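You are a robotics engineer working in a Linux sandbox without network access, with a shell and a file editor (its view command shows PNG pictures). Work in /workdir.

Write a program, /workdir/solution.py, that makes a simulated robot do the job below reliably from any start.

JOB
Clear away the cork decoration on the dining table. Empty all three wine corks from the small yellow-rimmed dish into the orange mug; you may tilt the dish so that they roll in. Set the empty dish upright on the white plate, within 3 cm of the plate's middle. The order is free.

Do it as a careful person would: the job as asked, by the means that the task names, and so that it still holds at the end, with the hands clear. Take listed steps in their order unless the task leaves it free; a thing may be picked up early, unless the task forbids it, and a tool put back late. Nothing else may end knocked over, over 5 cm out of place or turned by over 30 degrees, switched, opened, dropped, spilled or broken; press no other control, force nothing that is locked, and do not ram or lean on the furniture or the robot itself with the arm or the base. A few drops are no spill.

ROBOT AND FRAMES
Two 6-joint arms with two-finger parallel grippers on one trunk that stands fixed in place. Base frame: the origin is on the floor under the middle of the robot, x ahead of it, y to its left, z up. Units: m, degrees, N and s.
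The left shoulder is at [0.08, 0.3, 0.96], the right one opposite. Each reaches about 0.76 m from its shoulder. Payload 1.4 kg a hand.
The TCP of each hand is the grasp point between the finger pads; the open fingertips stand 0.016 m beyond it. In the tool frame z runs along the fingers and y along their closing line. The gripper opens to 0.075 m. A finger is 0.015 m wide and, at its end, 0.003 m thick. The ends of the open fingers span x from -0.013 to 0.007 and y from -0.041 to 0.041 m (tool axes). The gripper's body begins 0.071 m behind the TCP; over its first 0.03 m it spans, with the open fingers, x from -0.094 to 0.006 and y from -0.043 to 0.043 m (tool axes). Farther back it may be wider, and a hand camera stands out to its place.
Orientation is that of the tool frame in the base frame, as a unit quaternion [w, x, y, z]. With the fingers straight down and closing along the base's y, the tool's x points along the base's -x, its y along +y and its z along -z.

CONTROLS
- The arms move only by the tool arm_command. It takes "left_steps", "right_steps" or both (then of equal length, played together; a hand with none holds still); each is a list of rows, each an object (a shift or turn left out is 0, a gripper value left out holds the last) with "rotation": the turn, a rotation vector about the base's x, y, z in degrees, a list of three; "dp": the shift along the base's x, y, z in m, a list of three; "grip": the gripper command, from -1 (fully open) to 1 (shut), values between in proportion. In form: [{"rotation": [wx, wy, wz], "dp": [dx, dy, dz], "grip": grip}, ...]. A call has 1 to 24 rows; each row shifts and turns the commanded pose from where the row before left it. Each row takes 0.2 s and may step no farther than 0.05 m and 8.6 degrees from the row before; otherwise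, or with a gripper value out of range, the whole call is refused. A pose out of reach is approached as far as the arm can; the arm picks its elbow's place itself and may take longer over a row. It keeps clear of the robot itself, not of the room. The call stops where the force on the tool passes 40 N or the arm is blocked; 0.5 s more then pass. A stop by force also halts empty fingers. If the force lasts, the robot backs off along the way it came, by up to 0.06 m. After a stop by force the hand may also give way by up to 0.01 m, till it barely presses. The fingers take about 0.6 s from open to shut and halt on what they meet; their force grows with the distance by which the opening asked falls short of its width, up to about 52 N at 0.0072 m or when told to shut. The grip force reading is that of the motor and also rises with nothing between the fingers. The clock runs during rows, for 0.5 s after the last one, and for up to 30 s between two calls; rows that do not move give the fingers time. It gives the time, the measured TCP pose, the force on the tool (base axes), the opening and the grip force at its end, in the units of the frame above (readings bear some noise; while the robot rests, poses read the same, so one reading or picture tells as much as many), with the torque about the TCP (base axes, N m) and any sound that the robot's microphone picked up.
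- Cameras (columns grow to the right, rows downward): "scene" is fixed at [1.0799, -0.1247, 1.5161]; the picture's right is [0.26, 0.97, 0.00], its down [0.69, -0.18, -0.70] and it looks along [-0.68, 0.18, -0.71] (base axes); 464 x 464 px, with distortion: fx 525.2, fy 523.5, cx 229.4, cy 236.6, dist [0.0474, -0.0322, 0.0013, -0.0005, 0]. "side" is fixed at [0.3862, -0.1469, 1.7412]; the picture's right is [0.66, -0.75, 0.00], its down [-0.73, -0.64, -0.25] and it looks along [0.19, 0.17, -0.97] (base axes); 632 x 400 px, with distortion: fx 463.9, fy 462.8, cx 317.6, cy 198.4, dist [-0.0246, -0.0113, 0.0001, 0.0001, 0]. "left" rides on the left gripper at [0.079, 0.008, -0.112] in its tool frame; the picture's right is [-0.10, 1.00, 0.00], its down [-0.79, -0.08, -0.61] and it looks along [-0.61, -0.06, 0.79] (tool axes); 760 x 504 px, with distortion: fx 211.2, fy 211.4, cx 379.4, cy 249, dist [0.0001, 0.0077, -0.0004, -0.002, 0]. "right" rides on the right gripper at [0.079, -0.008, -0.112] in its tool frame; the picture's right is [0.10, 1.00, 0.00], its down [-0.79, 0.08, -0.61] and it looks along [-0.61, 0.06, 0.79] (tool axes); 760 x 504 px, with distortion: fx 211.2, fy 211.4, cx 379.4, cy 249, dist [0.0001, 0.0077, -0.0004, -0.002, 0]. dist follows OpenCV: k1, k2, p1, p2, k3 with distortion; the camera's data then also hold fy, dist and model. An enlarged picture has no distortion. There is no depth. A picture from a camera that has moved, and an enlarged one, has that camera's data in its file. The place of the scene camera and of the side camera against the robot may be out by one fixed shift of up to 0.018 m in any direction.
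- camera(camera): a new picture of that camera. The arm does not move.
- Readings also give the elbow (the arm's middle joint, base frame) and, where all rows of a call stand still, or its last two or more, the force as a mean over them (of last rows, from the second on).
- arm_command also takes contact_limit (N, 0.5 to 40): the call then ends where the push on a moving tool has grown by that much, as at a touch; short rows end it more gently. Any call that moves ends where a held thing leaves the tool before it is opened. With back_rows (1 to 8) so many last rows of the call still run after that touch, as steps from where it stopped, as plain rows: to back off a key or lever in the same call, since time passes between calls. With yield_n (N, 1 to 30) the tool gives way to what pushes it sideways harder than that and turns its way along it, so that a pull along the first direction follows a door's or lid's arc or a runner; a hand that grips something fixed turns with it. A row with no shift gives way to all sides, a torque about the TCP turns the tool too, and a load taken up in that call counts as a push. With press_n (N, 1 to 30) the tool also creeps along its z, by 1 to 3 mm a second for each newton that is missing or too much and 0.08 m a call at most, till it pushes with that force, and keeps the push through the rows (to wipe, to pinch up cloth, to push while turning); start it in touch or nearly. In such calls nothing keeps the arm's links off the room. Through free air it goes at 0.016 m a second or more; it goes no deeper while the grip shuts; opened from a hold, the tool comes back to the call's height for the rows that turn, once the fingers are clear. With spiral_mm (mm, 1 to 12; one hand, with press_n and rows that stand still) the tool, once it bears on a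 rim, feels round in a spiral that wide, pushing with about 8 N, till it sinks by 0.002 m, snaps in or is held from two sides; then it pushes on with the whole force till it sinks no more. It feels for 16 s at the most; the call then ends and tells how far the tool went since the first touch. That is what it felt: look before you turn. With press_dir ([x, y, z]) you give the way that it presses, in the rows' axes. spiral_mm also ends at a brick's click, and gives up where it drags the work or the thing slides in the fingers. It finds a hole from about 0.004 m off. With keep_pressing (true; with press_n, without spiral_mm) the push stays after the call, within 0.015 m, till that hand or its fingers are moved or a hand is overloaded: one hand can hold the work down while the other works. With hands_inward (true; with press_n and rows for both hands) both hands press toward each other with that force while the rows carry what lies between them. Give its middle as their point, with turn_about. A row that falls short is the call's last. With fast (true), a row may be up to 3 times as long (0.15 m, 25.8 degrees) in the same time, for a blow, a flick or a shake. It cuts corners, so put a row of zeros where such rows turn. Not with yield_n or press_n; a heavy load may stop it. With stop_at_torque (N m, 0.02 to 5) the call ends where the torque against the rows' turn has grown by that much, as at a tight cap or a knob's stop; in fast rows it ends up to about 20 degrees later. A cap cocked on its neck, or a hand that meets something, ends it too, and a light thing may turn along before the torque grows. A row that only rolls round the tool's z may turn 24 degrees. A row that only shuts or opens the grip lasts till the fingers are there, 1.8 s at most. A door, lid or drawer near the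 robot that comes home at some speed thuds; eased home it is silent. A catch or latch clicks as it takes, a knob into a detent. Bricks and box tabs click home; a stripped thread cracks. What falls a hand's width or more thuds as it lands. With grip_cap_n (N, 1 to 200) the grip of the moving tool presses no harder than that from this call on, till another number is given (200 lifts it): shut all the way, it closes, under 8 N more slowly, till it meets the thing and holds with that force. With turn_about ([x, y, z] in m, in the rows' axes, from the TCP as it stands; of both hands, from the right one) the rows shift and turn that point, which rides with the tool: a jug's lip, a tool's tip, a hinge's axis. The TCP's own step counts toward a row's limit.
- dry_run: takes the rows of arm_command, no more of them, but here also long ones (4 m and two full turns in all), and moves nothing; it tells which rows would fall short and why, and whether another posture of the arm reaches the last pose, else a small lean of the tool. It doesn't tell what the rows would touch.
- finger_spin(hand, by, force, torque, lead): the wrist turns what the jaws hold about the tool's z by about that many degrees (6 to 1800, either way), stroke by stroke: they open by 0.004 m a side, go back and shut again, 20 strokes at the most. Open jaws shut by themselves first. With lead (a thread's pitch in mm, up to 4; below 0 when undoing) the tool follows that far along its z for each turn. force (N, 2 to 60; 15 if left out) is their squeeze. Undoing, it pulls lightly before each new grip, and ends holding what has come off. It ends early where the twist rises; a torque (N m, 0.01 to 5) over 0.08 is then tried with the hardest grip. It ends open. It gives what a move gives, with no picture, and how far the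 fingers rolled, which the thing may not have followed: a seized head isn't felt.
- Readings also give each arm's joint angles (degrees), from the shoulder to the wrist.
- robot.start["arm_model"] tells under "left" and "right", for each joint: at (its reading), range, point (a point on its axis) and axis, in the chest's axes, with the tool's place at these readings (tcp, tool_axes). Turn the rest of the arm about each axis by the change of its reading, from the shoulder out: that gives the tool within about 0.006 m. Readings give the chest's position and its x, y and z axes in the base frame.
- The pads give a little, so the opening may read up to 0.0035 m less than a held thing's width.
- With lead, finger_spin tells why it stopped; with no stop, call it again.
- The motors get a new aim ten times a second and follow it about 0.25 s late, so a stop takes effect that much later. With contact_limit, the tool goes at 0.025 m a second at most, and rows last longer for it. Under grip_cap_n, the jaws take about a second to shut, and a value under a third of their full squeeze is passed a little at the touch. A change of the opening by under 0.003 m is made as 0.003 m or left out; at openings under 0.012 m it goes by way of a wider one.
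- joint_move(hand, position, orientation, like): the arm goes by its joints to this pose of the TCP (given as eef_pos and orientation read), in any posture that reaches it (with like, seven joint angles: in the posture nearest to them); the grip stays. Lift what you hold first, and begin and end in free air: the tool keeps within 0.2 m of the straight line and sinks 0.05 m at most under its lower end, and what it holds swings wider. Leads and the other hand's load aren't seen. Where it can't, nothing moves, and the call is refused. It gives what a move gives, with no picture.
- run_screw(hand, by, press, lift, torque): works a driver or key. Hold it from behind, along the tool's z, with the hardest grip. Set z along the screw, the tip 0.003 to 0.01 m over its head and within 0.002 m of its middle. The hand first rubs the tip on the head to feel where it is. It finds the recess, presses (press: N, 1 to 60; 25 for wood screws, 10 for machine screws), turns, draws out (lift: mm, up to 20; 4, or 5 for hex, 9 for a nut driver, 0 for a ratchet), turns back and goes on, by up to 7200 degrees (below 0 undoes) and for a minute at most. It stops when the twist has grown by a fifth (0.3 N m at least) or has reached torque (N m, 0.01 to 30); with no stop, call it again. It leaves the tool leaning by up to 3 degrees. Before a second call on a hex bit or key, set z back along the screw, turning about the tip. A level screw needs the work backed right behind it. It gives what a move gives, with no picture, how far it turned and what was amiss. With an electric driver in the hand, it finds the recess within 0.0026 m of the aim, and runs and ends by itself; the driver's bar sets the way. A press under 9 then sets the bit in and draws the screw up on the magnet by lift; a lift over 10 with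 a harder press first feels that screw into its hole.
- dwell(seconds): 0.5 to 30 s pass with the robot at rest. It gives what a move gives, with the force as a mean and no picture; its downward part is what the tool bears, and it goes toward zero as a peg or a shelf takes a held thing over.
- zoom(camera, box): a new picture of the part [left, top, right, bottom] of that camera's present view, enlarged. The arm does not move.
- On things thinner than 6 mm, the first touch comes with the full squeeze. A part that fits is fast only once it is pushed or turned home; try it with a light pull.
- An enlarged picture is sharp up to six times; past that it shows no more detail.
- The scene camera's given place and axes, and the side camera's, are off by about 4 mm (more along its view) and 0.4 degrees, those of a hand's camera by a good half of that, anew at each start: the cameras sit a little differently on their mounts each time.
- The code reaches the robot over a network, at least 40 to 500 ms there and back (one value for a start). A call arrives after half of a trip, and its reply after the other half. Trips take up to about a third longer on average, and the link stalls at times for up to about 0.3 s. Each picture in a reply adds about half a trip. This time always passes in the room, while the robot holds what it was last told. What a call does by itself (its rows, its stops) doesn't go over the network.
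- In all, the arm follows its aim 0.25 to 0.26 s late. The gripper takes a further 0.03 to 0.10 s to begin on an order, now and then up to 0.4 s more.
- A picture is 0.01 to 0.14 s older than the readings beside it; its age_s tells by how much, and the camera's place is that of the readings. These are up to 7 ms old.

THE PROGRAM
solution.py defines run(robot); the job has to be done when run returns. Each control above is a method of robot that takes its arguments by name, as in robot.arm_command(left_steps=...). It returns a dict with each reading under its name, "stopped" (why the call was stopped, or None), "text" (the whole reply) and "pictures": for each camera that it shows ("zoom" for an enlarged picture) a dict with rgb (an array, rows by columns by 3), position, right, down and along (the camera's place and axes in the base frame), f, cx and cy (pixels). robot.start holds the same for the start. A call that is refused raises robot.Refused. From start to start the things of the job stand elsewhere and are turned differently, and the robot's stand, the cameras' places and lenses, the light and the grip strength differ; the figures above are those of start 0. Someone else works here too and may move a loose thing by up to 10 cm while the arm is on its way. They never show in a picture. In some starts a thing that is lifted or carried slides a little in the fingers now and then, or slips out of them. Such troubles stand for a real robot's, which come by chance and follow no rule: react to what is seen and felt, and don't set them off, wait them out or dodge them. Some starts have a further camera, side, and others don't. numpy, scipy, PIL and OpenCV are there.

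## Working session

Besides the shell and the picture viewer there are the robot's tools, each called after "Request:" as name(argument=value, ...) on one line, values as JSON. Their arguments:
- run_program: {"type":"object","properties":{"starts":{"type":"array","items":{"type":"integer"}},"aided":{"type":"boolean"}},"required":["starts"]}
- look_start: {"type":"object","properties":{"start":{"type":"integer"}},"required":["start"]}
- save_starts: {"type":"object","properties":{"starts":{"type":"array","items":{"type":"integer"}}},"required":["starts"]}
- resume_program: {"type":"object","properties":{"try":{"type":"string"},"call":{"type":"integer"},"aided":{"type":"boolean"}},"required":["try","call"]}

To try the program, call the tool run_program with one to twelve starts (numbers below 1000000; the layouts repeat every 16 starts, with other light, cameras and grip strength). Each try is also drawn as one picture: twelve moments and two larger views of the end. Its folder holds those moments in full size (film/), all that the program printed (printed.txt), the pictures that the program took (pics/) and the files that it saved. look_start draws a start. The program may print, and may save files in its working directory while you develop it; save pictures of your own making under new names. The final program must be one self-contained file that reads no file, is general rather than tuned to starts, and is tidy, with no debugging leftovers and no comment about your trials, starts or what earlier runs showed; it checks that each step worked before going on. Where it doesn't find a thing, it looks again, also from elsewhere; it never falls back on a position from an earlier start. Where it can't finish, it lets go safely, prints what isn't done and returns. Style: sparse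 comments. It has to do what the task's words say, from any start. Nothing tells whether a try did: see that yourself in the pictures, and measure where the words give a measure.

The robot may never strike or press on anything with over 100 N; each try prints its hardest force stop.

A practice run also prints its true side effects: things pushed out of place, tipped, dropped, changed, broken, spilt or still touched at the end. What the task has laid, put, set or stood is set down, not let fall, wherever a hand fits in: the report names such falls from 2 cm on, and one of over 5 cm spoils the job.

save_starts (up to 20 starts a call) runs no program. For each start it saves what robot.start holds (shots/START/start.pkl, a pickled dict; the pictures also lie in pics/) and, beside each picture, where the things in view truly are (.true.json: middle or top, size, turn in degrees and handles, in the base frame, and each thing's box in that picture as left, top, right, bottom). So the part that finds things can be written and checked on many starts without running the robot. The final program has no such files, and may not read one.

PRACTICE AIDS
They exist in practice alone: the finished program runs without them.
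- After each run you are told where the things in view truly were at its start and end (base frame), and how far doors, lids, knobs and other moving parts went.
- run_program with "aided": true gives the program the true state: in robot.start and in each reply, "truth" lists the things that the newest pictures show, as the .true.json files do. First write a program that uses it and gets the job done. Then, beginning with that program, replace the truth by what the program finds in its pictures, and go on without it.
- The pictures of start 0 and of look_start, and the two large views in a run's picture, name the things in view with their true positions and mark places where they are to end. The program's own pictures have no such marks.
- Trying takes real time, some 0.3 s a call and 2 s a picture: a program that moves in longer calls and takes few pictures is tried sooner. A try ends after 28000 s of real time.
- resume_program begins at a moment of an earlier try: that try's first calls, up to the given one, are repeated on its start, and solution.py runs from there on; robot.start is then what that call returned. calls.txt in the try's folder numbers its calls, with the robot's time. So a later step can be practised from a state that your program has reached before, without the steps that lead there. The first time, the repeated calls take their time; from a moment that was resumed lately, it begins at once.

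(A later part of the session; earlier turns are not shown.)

```bash
cd /workdir/dev; cat p3_corks.py p4_plan.py
```

```text
# ---------------------------------------------------------------- corks

@dataclass
class Cork:
    centre: np.ndarray
    axis: np.ndarray

    def distance(self, points):
        """Signed distance of points from the cork's surface."""
        offset = points - self.centre
        along = offset @ self.axis
        radial = np.sqrt(np.maximum((offset * offset).sum(-1) - along ** 2, 0))
        return corner_distance(radial - CORK_RADIUS, np.abs(along) - CORK_HALF)

    def surface(self):
        ring = circle(CORK_RADIUS, 10, self.axis)
        return np.vstack([self.centre + ring + s * self.axis for s in np.linspace(-CORK_HALF, CORK_HALF, 5)])


def corner_distance(a, b):
    return np.hypot(np.maximum(a, 0), np.maximum(b, 0)) + np.minimum(np.maximum(a, b), 0)


class Silhouette:
    """What one camera sees through a level window: cork, no cork, or nothing known."""

    PITCH = 0.0008

    def __init__(self, view, middle, half):
        self.eye, self.middle, self.half = view.place.copy(), middle, half
        side = np.arange(-half, half + 1e-9, self.PITCH)
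        self.points = middle + grid(side, side, [0.0]).reshape(len(side), len(side), 3)
        self.pixels = view.project(self.points)
        self.known = view.shows(self.pixels)
        self.cork = np.zeros_like(self.known)

    def room(self, points):
        """How far the sight line to each point is from any that shows no cork; below 0 on those."""
        clear = (self.known & ~self.cork).astype(np.uint8)
        field = cv2.distanceTransform(1 - clear, cv2.DIST_L2, 5) - cv2.distanceTransform(clear, cv2.DIST_L2, 5)
        reach = (self.middle[2] - self.eye[2]) / (points[..., 2:] - self.eye[2])
        cells = ((self.eye + (points - self.eye) * reach - self.middle)[..., :2] + self.half) / self.PITCH
        room = map_coordinates(np.minimum(field, 40), [cells[..., 0], cells[..., 1]], order=1, cval=40)
        return room * self.PITCH / reach[..., 0]

    def rays(self, mask):
        direction = unit(self.points[mask] - self.eye)
        return np.c_[direction, np.cross(direction, self.eye)]

    def sparse(self, every):
        mask = np.zeros_like(self.known)
        mask[::every, ::every] = True
        mask &= self.known
        return self.rays(mask), self.cork[mask]

    def border(self):
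        """Rays on both sides of the corks' outline."""
        near = [cv2.dilate(m.astype(np.uint8), cv2.getStructuringElement(cv2.MORPH_CROSS, (3, 3))) > 0
                for m in (self.known & self.cork, self.known & ~self.cork)]
        return self.rays(near[0] & near[1] & self.known)


def ray_gap(rays, centres, axes):
    """By how much each ray misses each cork; below 0 for a hit. Rays are direction and moment."""
    direction, moment = rays[:, :3], rays[:, 3:]
    cos = axes @ direction.T
    sin = np.sqrt(np.maximum(1 - cos ** 2, 1e-6))
    side = (axes @ moment.T - np.cross(centres, axes) @ direction.T) / sin
    along = (axes @ np.cross(moment, direction).T - (centres * axes).sum(1)[:, None]
             + (centres @ direction.T) * cos) / sin
    arc = np.sqrt(np.maximum(CORK_RADIUS ** 2 - side ** 2, 1e-7))
    slope = np.minimum(np.abs(cos * side) / arc, 3)
    end = (np.abs(along) - CORK_HALF * sin - np.abs(cos) * arc) / np.sqrt(1 + slope ** 2)
    return corner_distance(np.abs(side) - CORK_RADIUS, end)


def cork_axes(steepest):
    axes = [[np.cos(a) * np.cos(e), np.sin(a) * np.cos(e), np.sin(e)]
            for e in np.radians(np.arange(0, steepest + 1, 15))
            for a in np.linspace(0, 2 * np.pi if e else np.pi, max(1, int(24 * np.cos(e))) if e else 15, False)]
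    return np.array(axes)


def possible_corks(silhouettes, centres, axes, floor):
    """The poses, out of all given centres and axes, that stay within every silhouette and over the floor."""
    def room(points):
        return np.min([s.room(points) for s in silhouettes] + [points[..., 2] - floor(points)], 0)

    centres = centres[room(centres) > CORK_RADIUS - 0.003]
    centres, axes = np.repeat(centres, len(axes), 0), np.tile(axes, (len(centres), 1))
    for sign in (1, -1):
        keep = room(centres + sign * (CORK_HALF - 0.005) * axes) > 0.002
        centres, axes = centres[keep], axes[keep]
    first, second = across(axes)
    excess = np.zeros(len(centres))
    for sign, angle in product((1, -1), np.arange(6) * np.pi / 3):
        edge = centres + sign * CORK_HALF * axes + CORK_RADIUS * (np.cos(angle) * first + np.sin(angle) * second)
        excess += np.minimum(room(edge), 0) ** 2
        keep = excess < 0.009 ** 2
        centres, axes, first, second, excess = (a[keep] for a in (centres, axes, first, second, excess))
    return centres, axes


def refine_corks(corks, silhouettes, floor):
    """Fit the corks to the outlines; returns them and the misfit as a share of the cork area."""
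    border = np.vstack([s.border() for s in silhouettes])
    rays, is_cork = (np.concatenate(part) for part in zip(*(s.sparse(3) for s in silhouettes)))
    border, sign = border[::2], np.where(is_cork, 1, -1)
    start = np.array([c.centre for c in corks])
    axes = np.array([c.axis for c in corks])
    first, second = across(axes)

    def unpack(x):
        x = x.reshape(-1, 5)
        return start + x[:, :3], unit(axes + (x[:, 3:4] * first + x[:, 4:] * second) / CORK_HALF)

    def misfit(x):
        centres, directions = unpack(x)
        ends = np.stack([centres + s * (CORK_HALF - 0.006) * directions for s in (-1, -0.5, 0, 0.5, 1)], 1)
        parts = [ray_gap(border, centres, directions).min(0),
                 np.maximum(sign * ray_gap(rays, centres, directions).min(0), 0),
                 np.minimum(ends[..., 2] - floor(ends) - CORK_RADIUS + 0.002, 0).ravel() * 3, 0.1 * x]
        for i in range(len(corks)):
            gaps = Cork(centres[i], directions[i]).distance(np.delete(ends[:, 1:4], i, 0))
            parts.append(3 * np.minimum(gaps - CORK_RADIUS + 0.001, 0).ravel())
        return np.concatenate(parts)

    fit = least_squares(misfit, np.zeros(5 * len(corks)), loss="soft_l1", f_scale=0.0007, x_scale=0.001,
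                        max_nfev=25, ftol=1e-3, gtol=None)
    centres, axes = unpack(fit.x)
    wrong = np.clip(sign * ray_gap(rays, centres, axes).min(0) / 0.0015, 0, 1).sum()
    return [Cork(*pose) for pose in zip(centres, axes)], wrong / max(is_cork.sum(), 1)


def fit_corks(silhouettes, centres, axes, floor, most):
    """The fewest corks that explain the silhouettes, and the share left unexplained."""
    rays, is_cork = (np.concatenate(part) for part in zip(*(s.sparse(4) for s in silhouettes)))
    if is_cork.sum() < 14 * len(silhouettes):
        return [], 0.0
    centres, axes = possible_corks(silhouettes, centres, axes, floor)
    if not len(centres):
        return [], 1.0
    random = np.random.default_rng(0)
    pick = random.permutation(len(centres))[:16000]
    centres, axes = centres[pick], axes[pick]
    hits = np.vstack([ray_gap(rays, centres[i:i + 500], axes[i:i + 500]) < 0 for i in range(0, len(pick), 500)])
    cover, cost = hits[:, is_cork].astype(np.float32), hits[:, ~is_cork].sum(1)
    cores = np.stack([centres + s * (CORK_HALF - CORK_RADIUS) * axes for s in (-1, 0, 1)], 1)

    def gains(others):
        gain = cover @ (1 - cover[others].max(0, initial=0)) - cost
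        for i in others:
            gap = Cork(centres[i], axes[i]).distance(cores).min(1)
            gain = gain - 5e3 * np.maximum(CORK_RADIUS - 0.003 - gap, 0)
        return gain

    best = [], 1.0
    for count in range(1, most + 1):
        sets = {}
        for _ in range(1 if count == 1 else 24):
            chosen = list(random.integers(len(centres), size=count - 1))
            for _ in range(3 * count):
                others = chosen[len(chosen) + 1 - count:]
                gain = gains(others)
                chosen = others + [int(gain.argmax())]
            sets[tuple(sorted(chosen))] = gain.max() + cover[others].max(0, initial=0).sum() - cost[others].sum()
        ranked = sorted(sets, key=sets.get, reverse=True)
        if count < most and sets[ranked[0]] < 0.7 * is_cork.sum():
            continue
        fits = [refine_corks([Cork(centres[i], axes[i]) for i in chosen], silhouettes, floor) for chosen in ranked[:4]]
        fit = min(fits, key=lambda f: f[1])
        if fit[1] < 0.7 * best[1]:
            best = fit
        if best[1] < 0.04:
            break
    return best


def dish_silhouette(view, dish, hidden):
    """The corks against the dish's white inside; None where the dish is not in clear view."""
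    radius = RIMS["dish"][0]
    seen = Silhouette(view, dish, radius)
    reach = norm(seen.points - dish)
    seen.known &= (reach < radius - max(0.0012, 2 / view.scale(dish))) & ~hidden(seen.eye, seen.points)
    tint, blue = view.sample(view.tint, seen.pixels), view.sample(view.blue, seen.pixels)
    gripper = np.uint8((tint < 0.12) & (blue < 0.4 * np.percentile(blue, 95)))
    gripper = cv2.morphologyEx(gripper, cv2.MORPH_OPEN, np.ones((4, 4), np.uint8))
    seen.known &= cv2.dilate(gripper, np.ones((9, 9), np.uint8)) == 0
    if seen.known.sum() < 0.6 * (reach < radius).sum():
        return None
    white = np.percentile(tint[seen.known], 25)
    cork = seen.known & (tint > white + 0.14)
    seen.cork = cv2.morphologyEx(cork.astype(np.uint8), cv2.MORPH_OPEN, np.ones((3, 3), np.uint8)) > 0
    return seen


def corks_in_dish(silhouettes, dish):
    """The corks in the dish and the misfit; a picture that contradicts the others is left out."""
    table = dish[2] - RIMS["dish"][1]
    side = np.arange(-0.04, 0.0401, 0.0025)
    offsets = grid(side, side, np.arange(0.0175, 0.05, 0.003))
    centres = offsets[norm(offsets[:, :2]) < 0.041] + [dish[0], dish[1], table]

    def floor(points):
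        return table + np.interp(norm(points[..., :2] - dish[:2]), *BOWL_INNER.T) - 0.001

    fits = [fit_corks(silhouettes, centres, cork_axes(90), floor, CORKS)]
    if fits[0][1] > 0.05 and len(silhouettes) > 2:
        fits += [fit_corks(some, centres, cork_axes(90), floor, CORKS)
                 for some in combinations(silhouettes, len(silhouettes) - 1)]
    return min(fits, key=lambda fit: fit[1])


# ---------------------------------------------------------------- shapes and reach

class Turned:
    """Signed distance from a round body that stands on the table."""

    CELL = 0.0005

    def __init__(self, profile):
        solid = np.zeros((500, 400), np.uint8)
        cv2.fillPoly(solid, [np.round((np.asarray(profile) + [0, 0.03]) / self.CELL).astype(np.int32)], 1)
        self.field = self.CELL * (cv2.distanceTransform(1 - solid, cv2.DIST_L2, 5)
                                  - cv2.distanceTransform(solid, cv2.DIST_L2, 5))

    def distance(self, offsets):
        row = np.clip((offsets[..., 2] + 0.03) / self.CELL + 0.5, 0, 499).astype(int)
        column = np.minimum(np.hypot(offsets[..., 0], offsets[..., 1]) / self.CELL + 0.5, 399).astype(int)
        return self.field[row, column]


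BODIES = {
    "dish": Turned(np.vstack([BOWL_INNER, BOWL_OUTER[::-1]])),
    "mug": Turned([[0, 0], [0.0385, 0], [0.0385, 0.09], [0.034, 0.09], [0.034, 0.045], [0, 0.045]]),
    "plate": Turned([[0, 0], [0.055, 0], [0.09, 0.018], [0.09, 0.023], [0.058, 0.018], [0.048, 0.006], [0, 0.005]]),
    "glass": Turned([[0, 0], [0.036, 0], [0.036, 0.1], [0, 0.1]]),
}
TALL = ("mug", "glass")
BEARINGS = circle(1, 36)


class Table:
    """Where the things stand."""

    def __init__(self):
        self.height = USUAL_TABLE_HEIGHT
        self.foot = {}
        self.handles = BEARINGS
        self.dish_tilt = np.eye(3)

    def rim(self, name):
        return self.foot[name] + RIMS[name][1] * (self.dish_tilt[:, 2] if name == "dish" else UP)

    def rims(self, *names):
        return {name: self.rim(name) for name in names if name in self.foot}

    def dish_at_plate(self):
        return "plate" in self.foot and norm((self.foot["dish"] - self.foot["plate"])[:2]) < 0.14

    def landmarks(self, eye, names):
        """The rims, out of those named, that are level and not mostly hidden from an eye."""
        rims = {}
        for name, centre in self.rims(*names).items():
            if name == "glass" or name == "dish" and self.dish_at_plate():
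                continue
            if name == "mug" or self.hidden(eye, centre + circle(RIMS[name][0], 16), ("mug",)).mean() < 0.5:
                rims[name] = centre
        return rims

    def distance(self, points, names):
        gap = np.full(points.shape[:-1], 1.0)
        for name in names:
            if name == "top":
                gap = np.minimum(gap, points[..., 2] - self.height)
            elif name in self.foot:
                offsets = points - self.foot[name]
                gap = np.minimum(gap, BODIES[name].distance(offsets @ self.dish_tilt if name == "dish" else offsets))
                if name == "mug":
                    gap = np.minimum(gap, self.handle_distance(offsets))
        return gap

    def handle_distance(self, offsets):
        along = (offsets @ self.handles.T).max(-1)
        aside = np.sqrt(np.maximum(norm(offsets[..., :2]) ** 2 - along ** 2, 0))
        flat = corner_distance(np.abs(along - 0.057) - 0.02, aside - 0.012)
        return corner_distance(flat, offsets[..., 2] - 0.083)

    def hidden(self, eyes, points, names=TALL):
        """Whether a tall thing stands between each eye and point."""
        sight = unit(eyes - points)
        steps = np.arange(0.01, 0.2, 0.006).reshape((-1,) + (1,) * sight.ndim)
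        return self.distance(points + steps * sight, names).min(0) < 0.003


# Sections of a finger in the tool frame: z, x from, x to, thickness.
FINGER = np.array([[0.016, -0.003, 0.005, 0.003], [0.008, -0.008, 0.007, 0.004], [0, -0.013, 0.008, 0.005],
                   [-0.015, -0.024, 0.008, 0.009], [-0.03, -0.038, 0.008, 0.016], [-0.045, -0.056, 0.008, 0.021],
                   [-0.06, -0.088, 0.008, 0.024], [-0.075, -0.09, 0.008, 0.024]])
FINGER_POINTS = np.array([
    [x, y, z] for z in (0.016, 0.012, 0.007, 0.001, -0.006, -0.014, -0.023, -0.034, -0.046, -0.06, -0.075)
    for low, high, thick in [[np.interp(-z, -FINGER[:, 0], FINGER[:, k]) for k in (1, 2, 3)]]
    for x in np.linspace(low, high, 3 if z > -0.02 else 4) for y in (0, thick)])
BODY_POINTS = np.vstack([
    grid(np.linspace(-0.094, 0.008, 4), np.linspace(-0.05, 0.05, 4), [-0.072, -0.095]),
    *[circle(radius, 10) + [-0.044, 0, z] for radius, z in ((0.035, -0.12), (0.06, -0.15), (0.06, -0.19))],
    grid([0.072, 0.1], [-0.02, 0.02], [-0.105, -0.135]), grid([0.01, 0.03, 0.05], [0.0], [-0.122])])
CAMERA = np.array([0.079, 0.0, -0.112])
WIDEST = 0.075


def finger_points(opening):
    one = FINGER_POINTS + [0, opening / 2, 0]
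    return np.vstack([one, one * [1, -1, 1]])


def hand_points(opening):
    return np.vstack([finger_points(opening), BODY_POINTS])


def placed(points, places, axes):
    """Tool-frame points at each of the poses."""
    return places[..., None, :] + points @ np.swapaxes(axes, -1, -2)


def frames(y, z):
    return np.stack([np.cross(y, z), y, z], -1)


def leaning(heading, pitch, roll, lean=0):
    """Tool axes: fingers down, tipped outward by pitch along the heading, sideways by lean, and rolled."""
    angles = np.stack(np.broadcast_arrays(heading, 180 - np.asarray(pitch), lean, roll), -1)
    spin = Rotation.from_euler("ZYX", angles[..., :3], degrees=True).as_matrix()
    return spin @ turn(angles[..., 3:] * UP)


class Linkage:
    """An arm's kinematics: heading, three pitch joints, wrist yaw and roll, in degrees."""

    def __init__(self, model, chest):
        point, axis = np.array(model["point"]) + chest, np.array(model["axis"])
        tcp, tool = np.array(model["tcp"]) + chest, np.array(model["tool_axes"]).T
        wrist = point[6] + axis[6] * ((point[5] - point[6]) @ axis[6])
        self.base = np.array([*point[0][:2], point[1][2]])
        self.offset = norm(point[1] - self.base)
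        self.links = norm(np.diff([point[1], point[3], point[4], wrist], axis=0))
        self.wrist = (wrist - tcp) @ tool
        ranges = np.array(model["range"])[[0, 1, 3, 4, 5, 6]]
        self.limits = ranges - ranges.mean(1, keepdims=True)
        pitch_zero = np.array(model["at"])[[1, 3, 4]] - self.joints(tcp, tool)[1:4]
        self.limits[1:4] = ranges[1:4] - pitch_zero[:, None]
        self.limits[2, 0] = 18

    def heading(self, point):
        return np.degrees(np.arctan2(point[..., 1] - self.base[1], point[..., 0] - self.base[0]))

    def joints(self, places, axes):
        wrist = places + axes @ self.wrist
        heading = self.heading(wrist)
        local = turn(-heading[..., None] * UP) @ axes
        pitch = np.arctan2(local[..., 0, 2], local[..., 2, 2]) % (2 * np.pi)
        yaw, roll = -np.arcsin(np.clip(local[..., 1, 2], -1, 1)), np.arctan2(local[..., 1, 0], local[..., 1, 1])
        upper, fore, short = self.links
        out = norm((wrist - self.base)[..., :2]) - self.offset - short * np.sin(pitch)
        rise = wrist[..., 2] - self.base[2] - short * np.cos(pitch)
        bend = np.arccos(np.clip((out ** 2 + rise ** 2 - upper ** 2 - fore ** 2) / (2 * upper * fore), -1, 1))
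        shoulder = np.arctan2(out, rise) - np.arctan2(fore * np.sin(bend), upper + fore * np.cos(bend))
        return np.stack([heading, *np.degrees([shoulder, bend, pitch - shoulder - bend, yaw, roll])], -1)

    def pose(self, joints):
        pitches = np.cumsum(joints[..., 1:4], -1)
        axes = leaning(joints[..., 0], 180 - pitches[..., 2], joints[..., 5], joints[..., 4])
        out, heading = self.offset + np.sin(np.radians(pitches)) @ self.links, np.radians(joints[..., 0])
        wrist = np.stack([out * np.cos(heading), out * np.sin(heading), np.cos(np.radians(pitches)) @ self.links], -1)
        return self.base + wrist - axes @ self.wrist, axes

    def margin(self, places, axes):
        """Degrees left to the nearest joint limit or to a stretched elbow."""
        joints = self.joints(places, axes)
        return np.minimum(joints - self.limits[:, 0], self.limits[:, 1] - joints).min(-1)


# ---------------------------------------------------------------- plans

STANDOFF = 0.035
TRAVEL = 0.15


@dataclass
class Plan:
    score: float
    hand: object
    place: np.ndarray
    axes: np.ndarray
    opening: float
    aim: object = None

    def back(self, distance):
        return self.place - distance * self.axes[:, 2]


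def over(places, height):
    return np.concatenate([places[..., :2], np.maximum(places[..., 2:], height)], -1)


def way_in(table, places, axes, standoff=STANDOFF):
    """TCP places from a grasp back along the fingers and then up to travel height."""
    backs = [places - share * standoff * axes[..., 2] for share in (0, 0.3, 0.6, 1)]
    top = over(backs[-1], table.height + TRAVEL)
    return np.stack(backs + [backs[-1] + share * (top - backs[-1]) for share in (0.25, 0.5, 1)])


def reach_score(hand, way, axes):
    margin = np.min([hand.margin(places, axes) for places in (way[0], way[3], way[-1])], 0)
    return np.where(margin > 5, -0.12 * np.maximum(22 - margin, 0), -np.inf)


def room_score(gap):
    """Marks for the distance from things that the hand must not touch."""
    return np.where(gap > 0.004, -300 * np.maximum(0.02 - gap, 0), -np.inf)


def sight_score(table, places, axes, rim):
    """Marks for how well the hand camera sees a rim."""
    eyes = places + axes @ CAMERA
    covered = table.hidden(eyes[:, None], rim + circle(RIMS["dish"][0], 8)).mean(1)
    return -6 * covered - 15 * np.maximum(0.5 - unit(eyes - rim)[:, 2], 0)


def novelty(places, axes, tried):
    """A deduction for grasps like ones that have failed."""
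    marks = np.zeros(len(places))
    for plan in tried:
        marks -= 3 * (norm(places - plan.place) < 0.012) * (np.einsum("nij,ij->n", axes, plan.axes) > 2.75)
    return marks


def plan_cork(hand, table, corks, index, tried):
    """The best grasp of one cork by one hand, across its middle or by its two ends."""
    cork, others = corks[index], corks[:index] + corks[index + 1:]
    pitch, lean = grid(np.arange(-5, 56, 5.0), np.arange(-30, 31, 7.5)).T
    fingers = leaning(hand.linkage.heading(cork.centre), pitch, 0, lean)[..., 2]
    fingers = fingers[np.abs(fingers @ cork.axis) < 0.995]
    sideways = unit(np.cross(fingers, cork.axis))
    endways = np.cross(cork.axis, sideways)
    endways = endways[np.unique(np.round(endways @ across(cork.axis)[0] / 0.06), return_index=True)[1]]
    kinds = [(frames(sign * sideways, fingers), 2 * CORK_RADIUS, slide, gap, 0.007)
             for sign, slide, gap in product((1, -1), (-0.007, 0, 0.007), (0.0045, 0.008))]
    kinds += [(frames(sign * np.tile(cork.axis, (len(endways), 1)), endways), 2 * CORK_HALF, 0, gap, short)
              for sign, gap, short in product((1, -1), (0.0045, 0.007), (0.007, 0.01))]
    pinned = sum(other.distance(cork.surface() + 0.008 * UP).min() < -0.003 for other in others)
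    best = None
    for axes, width, slide, gap, short in kinds:
        places = cork.centre + slide * cork.axis - axes @ [0, 0, short]
        score = reach_score(hand, way_in(table, places, axes), axes)
        keep = np.isfinite(score) & (axes[:, 2, 2] < -0.5)
        if not keep.any():
            continue
        places, axes, score = places[keep], axes[keep], score[keep]
        way, opening = way_in(table, places, axes), width + 2 * gap
        tips = placed(finger_points(opening), way[:3], axes)
        firm = table.distance(tips, ("dish", "plate", "top")).min((0, 2))
        loose = np.min([np.ones(len(places))] + [other.distance(tips).min((0, 2)) for other in others], 0)
        score += room_score(np.minimum(table.distance(placed(hand_points(opening), way, axes), TALL).min((0, 2)),
                                       table.distance(placed(BODY_POINTS, places, axes), ("dish", "top")).min(1)))
        score -= 700 * np.maximum(0.004 - firm, 0) + 500 * np.maximum(0.005 - loose, 0) + 400 * (0.008 - gap)
        score -= 4 * (1 + axes[:, 2, 2]) + 3 * axes[:, 2, 1] ** 2 + 100 * abs(slide) + 300 * (short - 0.007) + 6 * pinned
        score += sight_score(table, way[3], axes, table.rim("dish")) + novelty(places, axes, tried)
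        k = score.argmax()
        if np.isfinite(score[k]) and (best is None or score[k] > best.score):
            best = Plan(score[k], hand, places[k], axes[k], opening, (cork, width))
    return best


def plan_drop(hand, table, held, width):
    """The lowest clear pose that has the held cork in the middle of the mug's mouth."""
    rim = table.rim("mug")
    pitch, lean, roll, rise = grid(np.arange(0, 71, 5.0), [-15, 0, 15], np.arange(-105, 106, 15.0),
                                   np.arange(-0.012, 0.025, 0.004)).T
    axes = leaning(hand.linkage.heading(rim), pitch, roll, lean)
    places = rim + rise[:, None] * UP - axes @ held.centre
    top = over(places, table.height + TRAVEL)
    margin = np.minimum(hand.margin(places, axes), hand.margin(top, axes))
    keep = margin > 5
    if not keep.any():
        return None
    places, axes, rise, roll, margin = (a[keep] for a in (places, axes, rise, roll, margin))
    opening = width + 0.008
    mouth = table.distance(placed(hand_points(opening), places, axes), ("mug",)).min(1)
    score = room_score(table.distance(placed(hand_points(opening), places, axes), ("glass", "top")).min(1))
    score += np.where(mouth > 0.002, -1000 * np.maximum(0.007 - mouth, 0), -np.inf)
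    score -= 150 * rise + 0.12 * np.maximum(22 - margin, 0) + 3 * (1 + axes[:, 2, 2]) + 3 * axes[:, 2, 1] ** 2
    score -= 0.006 * np.abs(roll - hand.joints()[5]) + 15 * np.maximum(0.45 - unit(places + axes @ CAMERA - rim)[:, 2], 0)
    k = score.argmax()
    return Plan(score[k], hand, places[k], axes[k], opening) if np.isfinite(score[k]) else None


WALL_SLOPE = 26.0
WELL = 0.005
PINCH_OPEN, PINCH_RELEASE = 0.024, 0.018
RETREAT = 0.07


def plan_setting(hand, table, offsets, axes):
    """For each hold on the level dish: the marks, TCP place and axes of its best pose on the plate."""
    best = np.full(len(axes), -np.inf), np.zeros_like(offsets), axes.copy()
    middle = table.foot["plate"] + WELL * UP
    inward = unit((hand.linkage.base - middle) * [1, 1, 0])
    for angle, short in product(np.arange(-90, 91, 7.5), (0, 0.007, 0.014)):
        spin = turn(angle * UP)
        places, turned = middle + short * inward + offsets @ spin.T, spin @ axes
        way = way_in(table, places, turned, RETREAT)
        score = reach_score(hand, way, turned) - 0.01 * abs(angle) - 12000 * short ** 2
        good = np.flatnonzero(score > best[0])
        if not len(good):
            continue
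        points = placed(hand_points(PINCH_RELEASE), np.vstack([way[:, good], [places[good] + 0.03 * UP]]), turned[good])
        score[good] += room_score(table.distance(points, TALL).min((0, 2)))
        score[good] += room_score(0.11 - (points - middle)[..., 0].max((0, 2)))
        score[good] -= 700 * np.maximum(0.004 - table.distance(points[0], ("plate", "top")).min(1), 0)
        better = score > best[0]
        for kept, new in zip(best, (score, places, turned)):
            kept[better] = new[better]
    return best


def pinch_axes(out, slope, swing, sign):
    """Tool axes with the pads flat on a wall that leans outward by the slope, swung in the wall's plane."""
    slope, swing = np.radians(slope)[..., None], np.radians(swing)[:, None]
    down, face = -np.sin(slope) * out - np.cos(slope) * UP, np.cos(slope) * out - np.sin(slope) * UP
    return frames(sign[:, None] * face, np.cos(swing) * down + np.sin(swing) * np.cross(UP, out))


def plan_dish(hand, table, tried):
    """The best pinch on the dish's wall that also lets this hand set it on the plate."""
    foot, tilt = table.foot["dish"], table.dish_tilt
    bearing, misfit, swing, sign = grid(np.arange(-105, 106, 7.5) + 180 + hand.linkage.heading(foot),
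                                        [-8, 0, 8, 16], np.arange(-45, 46, 15.0), [1, -1]).T
    out = np.stack([np.cos(np.radians(bearing)), np.sin(np.radians(bearing)), 0 * bearing], 1)
    axes, held = tilt @ pinch_axes(out, WALL_SLOPE + misfit, swing, sign), pinch_axes(out, WALL_SLOPE, swing, sign)
    wall = 0.0437 * out + 0.021 * UP
    places, offsets = foot + wall @ tilt.T - 0.006 * axes[..., 2], wall - 0.006 * held[..., 2]
    score = reach_score(hand, way_in(table, places, axes), axes) - 0.15 * np.abs(misfit) - 0.0006 * swing ** 2
    keep = np.isfinite(score)
    if not keep.any():
        return None
    places, axes, offsets, held, score = (a[keep] for a in (places, axes, offsets, held, score))
    way = way_in(table, places, axes)
    points = placed(hand_points(PINCH_OPEN), np.vstack([way, [places + 0.04 * UP]]), axes)
    score += room_score(table.distance(points, TALL).min((0, 2)))
    score -= 700 * np.maximum(0.004 - table.distance(points[0], ("plate", "top")).min(1), 0)
    score += sight_score(table, way[3], axes, table.rim("dish")) + novelty(places, axes, tried)
    keep = np.argsort(-score)[:250]
    score = score[keep] + plan_setting(hand, table, offsets[keep], held[keep])[0]
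    k = keep[score.argmax()]
    return Plan(score.max(), hand, places[k], axes[k], PINCH_OPEN) if np.isfinite(score.max()) else None


def plan_carry(hand, table, offset, axes, start, setting):
    """The lowest clear way for the level dish from its foot's place to over the setting: TCP places and axes."""
    share = np.linspace(0, 1, 13)[:, None]
    spins = turn(share * turn_of(setting.axes @ axes.T))
    end = setting.place - spins[-1] @ offset
    aside = unit(np.cross(UP, end - start))
    body = np.vstack([circle(radius, 12) + z * UP for radius, z in BOWL_OUTER[1::2]])
    best, most = None, -np.inf
    for height, bow in product((0.035, 0.07, 0.125), (0, 0.03, -0.03, 0.06, -0.06, 0.1, -0.1)):
        feet = start + share * (end - start) + bow * np.sin(np.pi * share) * aside
        feet[:, 2] = table.height + height
        places, turned = feet + spins @ offset, spins @ axes
        points = np.concatenate([placed(hand_points(0.004), places, turned), feet[:, None] + body], 1)
        gaps = table.distance(points, TALL).min(1)
        score = -400 * max(min(0.022, gaps[0], gaps[-1]) - gaps.min(), 0) - 60 * height - 5 * abs(bow)
        score -= max(5 - hand.margin(places, turned).min(), 0)
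        if score > most:
            best, most = list(zip(places, turned)), score
    return best
```

```bash
cd /workdir/dev; cat p5_hand.py p6_job.py
```

```text
# ---------------------------------------------------------------- cameras and hands

class Setback(Exception):
    """A step did not go as planned; the job looks again and goes on from what it sees."""


class Camera:
    """A camera and the correction that brings its pictures into line with the table."""

    def __init__(self, robot, name, table):
        self.robot, self.name, self.table = robot, name, table
        self.pivot = np.array(robot.start["pictures"][name]["position"], float)
        self.spin, self.shift = np.eye(3), np.zeros(3)
        self.registered = False

    def doubt(self):
        """How far the correction may be out, in metres and degrees; None once it is final."""
        return None if self.registered else (0.012, 0.5)

    def corrected(self, picture):
        view = View(picture)
        view.place = self.pivot + self.shift + self.spin @ (view.place - self.pivot)
        view.axes = self.spin @ view.axes
        return view

    def look(self):
        return self.corrected(self.robot.camera(camera=self.name)["pictures"][self.name])

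    def closeup(self, view, centre, radius):
        """An enlarged picture of a level disc; the view itself if the disc is hardly in it."""
        outline = view.project(centre + circle(radius + 0.012))
        if view.shows(outline).mean() < 0.5:
            return view
        low, high = np.maximum(outline.min(0), 0), np.minimum(outline.max(0), view.size)
        box = [int(value) for value in (*low, *high)]
        return self.corrected(self.robot.zoom(camera=self.name, box=box)["pictures"]["zoom"])

    def register(self, view, names=RIMS):
        """Correct this camera and its view by the known rims; returns the names of those it matched."""
        rims, pivot = list(self.table.landmarks(view.place, names).items()), self.pivot + self.shift
        spin, shift, shares = np.eye(3), np.zeros(3), {}
        for first in range(len(rims)):
            match = match_rims(view, dict(rims[first:] + rims[:first]), pivot, *self.doubt())
            if sum(match[2].values()) > sum(shares.values()):
                spin, shift, shares = match
            if len(shares) == len(rims):
                break
        view.place, view.axes = pivot + shift + spin @ (view.place - pivot), spin @ view.axes
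        self.spin, self.shift = spin @ self.spin, self.shift + shift
        self.registered |= len(shares) > 1
        log("register", self.name, turn_of(self.spin), self.shift * 1000, shares)  #D
        return list(shares)


class Hand(Camera):
    """An arm. Its camera's correction also turns the pose that it reads into its true pose."""

    def __init__(self, robot, name, table):
        super().__init__(robot, name, table)
        self.linkage = Linkage(robot.start["arm_model"][name], np.array(robot.start["chest position"]))
        self.note(robot.start)

    def doubt(self):
        return (0.006, 1.8) if self.registered else (0.012, 3.5)

    def note(self, reply):
        w, x, y, z = reply[f"{self.name}_orientation"]
        self.read_axes = Rotation.from_quat([x, y, z, w]).as_matrix()
        self.pivot = np.array(reply[f"{self.name}_eef_pos"], float)
        self.width = reply[f"{self.name}_grip_width"]

    @property
    def place(self):
        return self.pivot + self.shift

    @property
    def axes(self):
        return self.spin @ self.read_axes

    def joints(self):
        return self.linkage.joints(self.pivot, self.read_axes)

    def margin(self, places, axes):
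        return self.linkage.margin(places - self.shift, self.spin.T @ axes)

    def command(self, rows, **options):
        for first in range(0, len(rows), 24):
            reply = self.robot.arm_command(**{f"{self.name}_steps": rows[first:first + 24]}, **options)
            self.note(reply)
            if reply["stopped"]:
                raise Setback(f"{self.name} hand: {reply['stopped']}")

    def go(self, *poses, stride=0.025):
        """Move through TCP poses in rows no longer than the stride."""
        rows, place, axes = [], self.place, self.axes
        for next_place, next_axes in poses:
            shift, spin = next_place - place, turn_of(next_axes @ axes.T) @ self.spin
            count = int(np.ceil(max(norm(shift) / stride, norm(spin) / (280 * stride), 1)))
            rows += [{"dp": (shift / count).tolist(), "rotation": (spin / count).tolist()}] * count
            place, axes = next_place, next_axes
        self.command(rows)
        log("  go", self.name, self.place, "off", (self.place - place) * 1000, turn_of(self.axes @ axes.T))  #D

    def ease(self, place, axes, direction, spare=0.012):
        """Close in on a pose along a direction, in ever shorter moves that never turn back.

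        Friction leaves each move some millimetres undone; spare limits how much is made up in all.
        """
        budget = (place - self.place) @ direction + spare
        while (left := (place - self.place) @ direction) > 0.001 and budget > 0:
            step = min(max(0.45 * left, 0.003), left, 0.012)
            self.go((place - (left - step) * direction, axes), stride=0.003)
            budget -= max(step, 0.002)

    def lower(self, place, axes):
        """Come straight down to a pose from travel height."""
        self.go((over(place, self.place[2]), axes), (place + 0.022 * UP, axes), stride=0.012)
        self.ease(place, axes, -UP)

    def rise(self):
        height = self.table.height + TRAVEL
        for _ in range(2):
            if self.place[2] < height - 0.008:
                self.go((over(self.place, height + 0.005), self.axes), stride=0.015)

    def travel(self, place, axes):
        """Go over the things, by the joints, to above a pose."""
        self.rise()
        height = self.table.height + TRAVEL
        start, end = self.joints(), self.linkage.joints(over(place, height) - self.shift, self.spin.T @ axes)
        count = int(max(np.abs(end - start).max() / 5, norm(over(place, height) - self.place) / 0.02)) + 1
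        places, turned = self.linkage.pose(np.linspace(start, end, count + 1)[1:])
        self.go(*zip(over(places + self.shift, height), self.spin @ turned), stride=0.03)

    def park(self, inward=12, radius=0.34):
        """Wait high and near the shoulder, with the camera on the table."""
        heading = -inward * np.sign(self.linkage.base[1])
        place = self.linkage.base + turn(heading * UP) @ [radius, 0, 0]
        place[2] = self.table.height + 0.3
        if norm(place - self.pivot) > 0.03:
            self.travel(place + self.shift, self.spin @ leaning(heading, 38, 0))

    def withdraw(self, distance):
        """Back out along the fingers, then rise."""
        place, axes = self.place, self.axes
        self.ease(place - 0.025 * axes[:, 2], axes, -axes[:, 2], 0.02)
        self.go((place - distance * axes[:, 2], axes), stride=0.012)
        self.rise()

    def holds(self, width):
        self.command([{}])
        return max(width - 0.007, 0.0015) < self.width < width + 0.006

    def open(self, opening):
        self.command([{"grip": float(np.clip(1 - 2 * opening / WIDEST, -1, 1))}])

    def shut(self, force):
        self.command([{"grip": 1.0}, {}, {}, {}], grip_cap_n=force)


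# ---------------------------------------------------------------- looking

WORKSPACE = np.array([0.6, 0.05, 0.0]), 0.42
STANCES = ((12, 0.34), (35, 0.38), (-10, 0.45))
NEEDED = ("dish", "mug", "plate")


def onto_level(eye, point, height):
    return eye + (point - eye) * (height - eye[2]) / (point[2] - eye[2])


def crossing(eyes, points):
    """The point nearest to the sight lines from the eyes through the points."""
    sights = unit(np.array(points) - eyes)
    planes = np.eye(3) * 1.001 - sights[:, :, None] * sights[:, None]
    return np.linalg.solve(planes.sum(0), np.einsum("nij,nj->i", planes, points))


class Watch:
    """Keeps the table up to date from all cameras."""

    def __init__(self, robot):
        self.table = Table()
        self.fixed = [Camera(robot, name, self.table) for name in ("scene", "side") if name in robot.start["pictures"]]
        self.hands = [Hand(robot, name, self.table) for name in ("right", "left")]
        self.views = {}

    def sight(self, camera, view, name):
        """A rim's centre: near where it was, anywhere else, or in a closer look."""
        (middle, half), known = WORKSPACE, self.table.rims(name).get(name)
        centre = None if known is None else find_rim(view, name, known, 0.14)
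        if centre is None:
            centre = find_rim(view, name, middle + (self.table.height + RIMS[name][1]) * UP, half)
        if centre is None and known is not None and name != "glass":
            centre = find_rim(camera.closeup(view, known, RIMS[name][0] + 0.06), name, known, 0.08)
        return centre

    def measure_height(self, camera, view):
        """The table's height, from the apparent size of a rim."""
        for name in ("plate", "dish", "mug"):
            centre = self.sight(camera, view, name)
            if centre is not None:
                rim = fit_rim([camera.closeup(view, centre, RIMS[name][0])], name, centre, 0.02)
                self.table.height = rim.centre[2] - RIMS[name][1]
                log("height", self.table.height, name, rim.share)  #D
                return True
        return False

    def locate(self, camera, view, name):
        centre, table = self.sight(camera, view, name), self.table
        if centre is None:
            return False
        level = table.height + RIMS[name][1]
        centre = onto_level(view.place, centre, level)
        if name in table.foot and norm(centre - table.rim(name)) < 0.002:
            return True
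        if name != "glass":
            rim = fit_rim([camera.closeup(view, centre, RIMS[name][0])], name, centre, 0.005)
            centre = onto_level(view.place, rim.centre, level)
        table.foot[name] = centre - RIMS[name][1] * UP
        if name == "dish":
            table.dish_tilt = np.eye(3)
        log("locate", camera.name, name, table.foot[name])  #D
        return True

    def observe(self, names=tuple(RIMS)):
        """Find things anew with every camera; returns the names of those found."""
        found, self.views = [], {}
        for camera in self.fixed + self.hands:
            view = camera.look()
            if not self.table.foot:
                camera.registered = self.measure_height(camera, view)
            elif camera.doubt() and not camera.register(view, found) and not camera.registered:
                continue
            self.views[camera] = view
            found += [name for name in names if name not in found and self.locate(camera, view, name)]
        if "mug" in found:
            marks = sum(handle_marks(view, self.table.foot["mug"], BEARINGS) for view in self.views.values())
            self.table.handles = BEARINGS[marks > marks.max() - 0.25]
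        log("observe", found, len(self.table.handles))  #D
        return found

    def survey(self):
        """With the hands out of the way, find the things and return the corks in the dish."""
        for stance in STANCES:
            for hand in self.hands:
                hand.park(*stance)
            found = self.observe()
            missing = [name for name in NEEDED if name not in found]
            corks = None if missing else self.dish_corks()
            if corks is not None:
                return corks
        raise Setback(f"not found: {', '.join(missing or ['the corks'])}")

    def dish_closeups(self):
        """Close views of the dish, each moved to have it at its place; on the plate its tilt is measured."""
        table, sightings = self.table, []
        dish, on_plate = table.rim("dish"), table.dish_at_plate()
        for camera, view in self.views.items():
            if table.hidden(view.place, dish + circle(RIMS["dish"][0], 16), ("mug",)).mean() < 0.4:
                close = camera.closeup(view, dish, RIMS["dish"][0] + 0.025 * on_plate)
                guess = seek_rim(close, "dish", dish, 0.03 if on_plate else 0.012)[0]
                rim = fit_rim([close], "dish", guess, 0.01, UP, 10 if on_plate else 0.01)
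                sightings += [(close, rim)] if rim.share > 0.45 and right_colour(close, "dish", rim.centre) else []
                log("  dish view", camera.name, (dish - rim.centre) * 1000, rim.normal, rim.share)  #D
        if on_plate and sightings:
            centre = crossing([view.place for view, _ in sightings], [rim.centre for _, rim in sightings])
            normal = unit(np.median([rim.normal for _, rim in sightings], 0))
            table.dish_tilt, table.foot["dish"] = tipping(UP, normal), centre - RIMS["dish"][1] * normal
            log("dish on plate", table.foot["dish"] - table.foot["plate"], normal)  #D
        for view, rim in sightings:
            view.place = view.place + table.rim("dish") - rim.centre
        return [view for view, _ in sightings]

    def dish_corks(self):
        """The corks in the dish, or None if the pictures leave doubt."""
        views, dish = self.dish_closeups(), self.table.rim("dish")
        silhouettes = [seen for view in views if (seen := dish_silhouette(view, dish, self.table.hidden))]
        if len(silhouettes) < 2:
            return None
        corks, misfit = corks_in_dish(silhouettes, dish)
        log("corks", len(silhouettes), misfit, [(c.centre, c.axis) for c in corks])  #D
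        return corks if misfit < 0.12 else None

    def check_unmoved(self, *names):
        for camera in self.fixed:
            view = camera.look()
            for name, known in self.table.rims(*names).items():
                centre = find_rim(view, name, known, 0.13) if camera.registered else None
                if centre is not None and norm(onto_level(view.place, centre, known[2]) - known) > 0.009:
                    log("moved", camera.name, name, known, centre)  #D
                    raise Setback(f"the {name} has moved")

    def align(self, hand, name):
        """Correct the hand's pose by its camera, exactly so at one rim, and return the view."""
        view = hand.look()
        if name not in hand.register(view, dict.fromkeys((name, *NEEDED))):
            raise Setback(f"the {name} is not where it was")
        error = self.table.rim(name) - fit_rim([view], name, self.table.rim(name), 0.004).centre
        hand.shift, view.place = hand.shift + error, view.place + error
        return view


# ---------------------------------------------------------------- the job

CORK_GRIP, DISH_GRIP = 20, 45
WALL = 0.006
ROUNDS, TRIES = 16, 3


def held_dish(view, hand, hold):
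    """The rim of the dish in the hand, in the tool frame, found near an earlier estimate."""
    centre, normal = hand.axes @ hold.centre, hand.axes @ hold.normal
    steps = np.arange(-30, 31, 3.0)
    spins = turn(grid(steps, steps, steps[::2]))
    ring = centre + circle(RIMS["dish"][0], 40, normal)
    spin = spins[rim_score(view, hand.place + ring @ np.swapaxes(spins, 1, 2)).argmax()]
    rim = fit_rim([view], "dish", hand.place + spin @ centre, 0.005, spin @ normal, 8)
    log("held dish", rim, turn_of(spin), (rim.centre - hand.place - centre) * 1000, hand.width)  #D
    if rim.share < 0.4:
        raise Setback("the dish is not seen in the hand")
    return Rim((rim.centre - hand.place) @ hand.axes, rim.normal @ hand.axes, rim.share)


def level_hold(hand, hold):
    """The TCP's offset from the dish's foot and the tool axes that have the dish level."""
    axes = tipping(hand.axes @ hold.normal, UP) @ hand.axes
    return RIMS["dish"][1] * UP - axes @ hold.centre, axes


class Job:
    def __init__(self, robot):
        self.watch = Watch(robot)
        self.table, self.hands = self.watch.table, self.watch.hands
        self.troubles = Setback, robot.Refused
        self.failed = []
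        self.delivered = 0

    def reach(self, plan, landmark):
        """Bring the open fingers around what the plan aims at."""
        hand, standoff = plan.hand, plan.back(STANDOFF)
        hand.open(plan.opening)
        hand.travel(standoff, plan.axes)
        self.watch.check_unmoved(*RIMS)
        hand.register(hand.look())
        hand.lower(standoff, plan.axes)
        self.watch.check_unmoved(*RIMS)
        self.failed.append(plan)
        self.watch.align(hand, landmark)
        hand.ease(plan.place, plan.axes, plan.axes[:, 2], 0.008)

    def grasp(self, plan, width, force):
        hand = plan.hand
        hand.shut(force)
        log("shut", hand.width)  #D
        if not hand.holds(width):
            hand.open(plan.opening)
            hand.withdraw(STANDOFF)
            raise Setback("the fingers missed their hold")

    def move_cork(self, corks):
        options = []
        for hand, index in product(self.hands, range(len(corks))):
            plan = plan_cork(hand, self.table, corks, index, self.failed)
            if plan:
                cork, width = plan.aim
                held = Cork((cork.centre - plan.place) @ plan.axes, cork.axis @ plan.axes)
                drop = plan_drop(hand, self.table, held, width)
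                options += [(plan.score + drop.score, plan, held)] if drop else []
        if not options:
            raise Setback("no cork can be reached")
        _, plan, held = max(options, key=lambda option: option[0])
        hand, width = plan.hand, plan.aim[1]
        log("plan", hand.name, plan.score, plan.place, plan.opening, hand.linkage.joints(plan.place, plan.axes))  #D
        self.reach(plan, "dish")
        self.grasp(plan, width, CORK_GRIP)
        for _ in range(TRIES):
            try:
                self.drop_cork(hand, held, width)
                self.failed.pop()
                return
            except self.troubles as trouble:
                log("SETBACK", trouble)  #D
                if not hand.holds(width):
                    raise Setback("the cork has slipped out") from trouble
                hand.rise()
                self.watch.observe()
        hand.travel(plan.place, plan.axes)
        hand.lower(plan.place + 0.003 * UP, plan.axes)
        hand.open(plan.opening)
        raise Setback("the cork could not be brought to the mug")

    def drop_cork(self, hand, held, width):
        plan = plan_drop(hand, self.table, held, width)
        if plan is None:
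            raise Setback("the mug is out of reach")
        log("drop", plan.score, plan.place, hand.linkage.joints(plan.place, plan.axes), hand.width)  #D
        hand.travel(plan.place, plan.axes)
        self.watch.check_unmoved("mug", "glass")
        hand.register(hand.look())
        hand.lower(plan.place + 0.025 * UP, plan.axes)
        self.watch.align(hand, "mug")
        hand.ease(plan.place, plan.axes, -UP, 0.006)
        self.watch.check_unmoved("mug")
        hand.register(hand.look(), ["mug"])
        log("release", (hand.place - plan.place) * 1000, hand.width)  #D
        if not hand.holds(width) or norm((hand.place - plan.place)[:2]) > 0.008:
            raise Setback("the cork is not over the mug")
        hand.open(plan.opening)
        self.delivered += 1
        hand.rise()

    def move_dish(self):
        table = self.table
        plans = [plan for hand in self.hands if (plan := plan_dish(hand, table, self.failed))]
        if not plans:
            raise Setback("the dish can't be reached")
        plan = max(plans, key=lambda plan: plan.score)
        hand = plan.hand
        log("plan dish", hand.name, plan.score, plan.place, hand.linkage.joints(plan.place, plan.axes))  #D
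        self.reach(plan, "plate" if table.dish_at_plate() else "dish")
        hold = Rim((table.rim("dish") - hand.place) @ hand.axes, table.dish_tilt[:, 2] @ hand.axes)
        self.grasp(plan, WALL, DISH_GRIP)
        target = table.foot.pop("dish")
        try:
            hand.ease(hand.place + 0.015 * UP, hand.axes, UP, 0.02)
            for attempt in range(TRIES):
                try:
                    hold = held_dish(hand.look(), hand, hold)
                    target = self.set_dish(hand, hold)
                    break
                except self.troubles as trouble:
                    log("SETBACK", trouble)  #D
                    if not hand.holds(WALL):
                        raise Setback("the dish has slipped out") from trouble
                    self.watch.observe(("mug", "plate", "glass"))
            else:
                target = self.set_dish_anywhere(hand, hold)
            hand.open(PINCH_RELEASE)
            hand.withdraw(RETREAT)
        finally:
            table.foot["dish"] = target

    def set_dish(self, hand, hold):
        """Carry the dish low and level to the plate and lower it till it stands; returns its foot's place."""
        table = self.table
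        offset, axes = level_hold(hand, hold)
        scores, places, turned = plan_setting(hand, table, offset[None], axes[None])
        if not np.isfinite(scores[0]):
            raise Setback("the plate is out of reach with this hold")
        setting = Plan(scores[0], hand, places[0], turned[0], PINCH_RELEASE)
        target = setting.place - setting.axes @ axes.T @ offset
        way = plan_carry(hand, table, offset, axes, hand.place - offset, setting)
        log("setting", setting.score, setting.place, hand.linkage.joints(setting.place, setting.axes), way[6][0])  #D
        hand.ease(*way[0], UP)
        for part in (way[1:3], way[3:8], way[8:]):
            hand.go(*part, stride=0.02)
        self.watch.check_unmoved("plate")
        for height, spare in ((0.012, 0.012), (-0.002, 0.005)):
            hold = held_dish(self.watch.align(hand, "plate"), hand, hold)
            offset, axes = level_hold(hand, hold)
            hand.ease(target + offset + height * UP, axes, -UP, spare)
        hold = held_dish(self.watch.align(hand, "plate"), hand, hold)
        foot = hand.place + hand.axes @ (hold.centre - RIMS["dish"][1] * hold.normal)
        log("set", (foot - target) * 1000)  #D
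        if foot[2] > target[2] + 0.006:
            raise Setback("the dish does not stand yet")
        return foot

    def set_dish_anywhere(self, hand, hold):
        """Lower the dish onto what lies under it."""
        offset, axes = level_hold(hand, hold)
        foot = (hand.place - offset) * [1, 1, 0] + self.table.height * UP
        while self.table.distance(foot + circle(BOWL_OUTER[1, 0], 12), ("plate",)).min() < 0:
            foot += 0.001 * UP
        hand.ease(foot + offset, axes, -UP)
        return foot

    def dish_placed(self):
        foot = self.table.foot
        return norm((foot["dish"] - foot["plate"])[:2]) < 0.022 and self.table.dish_tilt[2, 2] > np.cos(np.radians(10))

    def step(self):
        """Do the next thing that the pictures ask for; True when nothing is left."""
        corks = self.watch.survey()
        if corks:
            self.move_cork(corks)
        elif not self.dish_placed():
            self.move_dish()
        else:
            return True
        return False

    def free_hands(self):
        for hand in self.hands:
            if hand.place[2] < self.table.height + 0.07:
                hand.open(min(max(hand.width, 0.01) + 0.008, WIDEST))
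                hand.withdraw(STANDOFF)
            hand.rise()

    def run(self):
        for _ in range(ROUNDS):
            try:
                self.free_hands()
                if self.step():
                    log("DONE", self.delivered)  #D
                    return
            except self.troubles as trouble:
                print(f"Setback: {trouble}")
                log("SETBACK", trouble)  #D


def run(robot):
    Job(robot).run()
```

```bash
cd /workdir; grep -E "SETBACK|STOPPED|HEARD|DONE|Trace" runs/009_*/log.txt | cut -c1-220
```

```text
runs/009_start17/log.txt:250 DONE 3
runs/009_start18/log.txt:26 SETBACK the mug has moved
runs/009_start18/log.txt:223 DONE 2
runs/009_start19/log.txt:198 DONE 2
runs/009_start20/log.txt:254 DONE 3
runs/009_start24/log.txt:198 DONE 2
runs/009_start25/log.txt:204 SETBACK the dish has moved
runs/009_start25/log.txt:296 DONE 3
runs/009_start26/log.txt:200 DONE 2
runs/009_start28/log.txt:177 SETBACK the dish does not stand yet
runs/009_start28/log.txt:229 DONE 2
runs/009_start29/log.txt:207 DONE 2
runs/009_start5/log.txt:189 DONE 2
runs/009_start6/log.txt:216 SETBACK the dish does not stand yet
runs/009_start6/log.txt:262 DONE 3
runs/009_start7/log.txt:246 DONE 3
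```

```bash
cd /workdir; grep -E "corks|plan|shut|release|DONE" runs/009_start19/log.txt | cut -c1-260; ls runs/009_start19; cat runs/009_start19/printed.txt; tail -3 runs/009_start19/calls.txt
```

```text
15 corks 4 0.0071 (([0.4773 0.0367 0.7912] [-0.5763 0.6007 0.5541]) ([0.4757 0.0677 0.7761] [-0.6731 0.7395 0.0092]) ([0.4547 0.0578 0.7725] [-0.6761 0.7360 0.0356]))
15 plan right -1.6 [0.4754 0.0352 0.7977] 0.0390 [44.0 51.7 61.1 47.3 1.8 -76.8]
34 shut 0.0221
57 release [2.3 -0.0873 -0.7694] 0.0221
70 corks 4 0.0084 (([0.4746 0.0708 0.7764] [-0.7462 0.6645 0.0404]) ([0.4532 0.0597 0.7722] [-0.7369 0.6756 0.0255]))
70 plan right -5.8 [0.4511 0.0573 0.7784] 0.0560 [41.5 53.1 61.7 38.2 -4.0 -4.7]
92 shut 0.0422
114 release [0.4384 -1.5 -0.4541] 0.0422
128 corks 4 0.0000 ()
128 plan dish left -1.47 [0.4141 0.0819 0.7817] [-29.9 27.8 111.8 12.5 -10.5 -81.0]
147 shut 0.0048
198 corks 4 0.0000 ()
198 DONE 2
calls.txt
film
film.png
log.txt
pics
printed.txt
record.pkl
solution.py
196 196.6 s zoom
197 196.8 s zoom
198 197.0 s zoom
```

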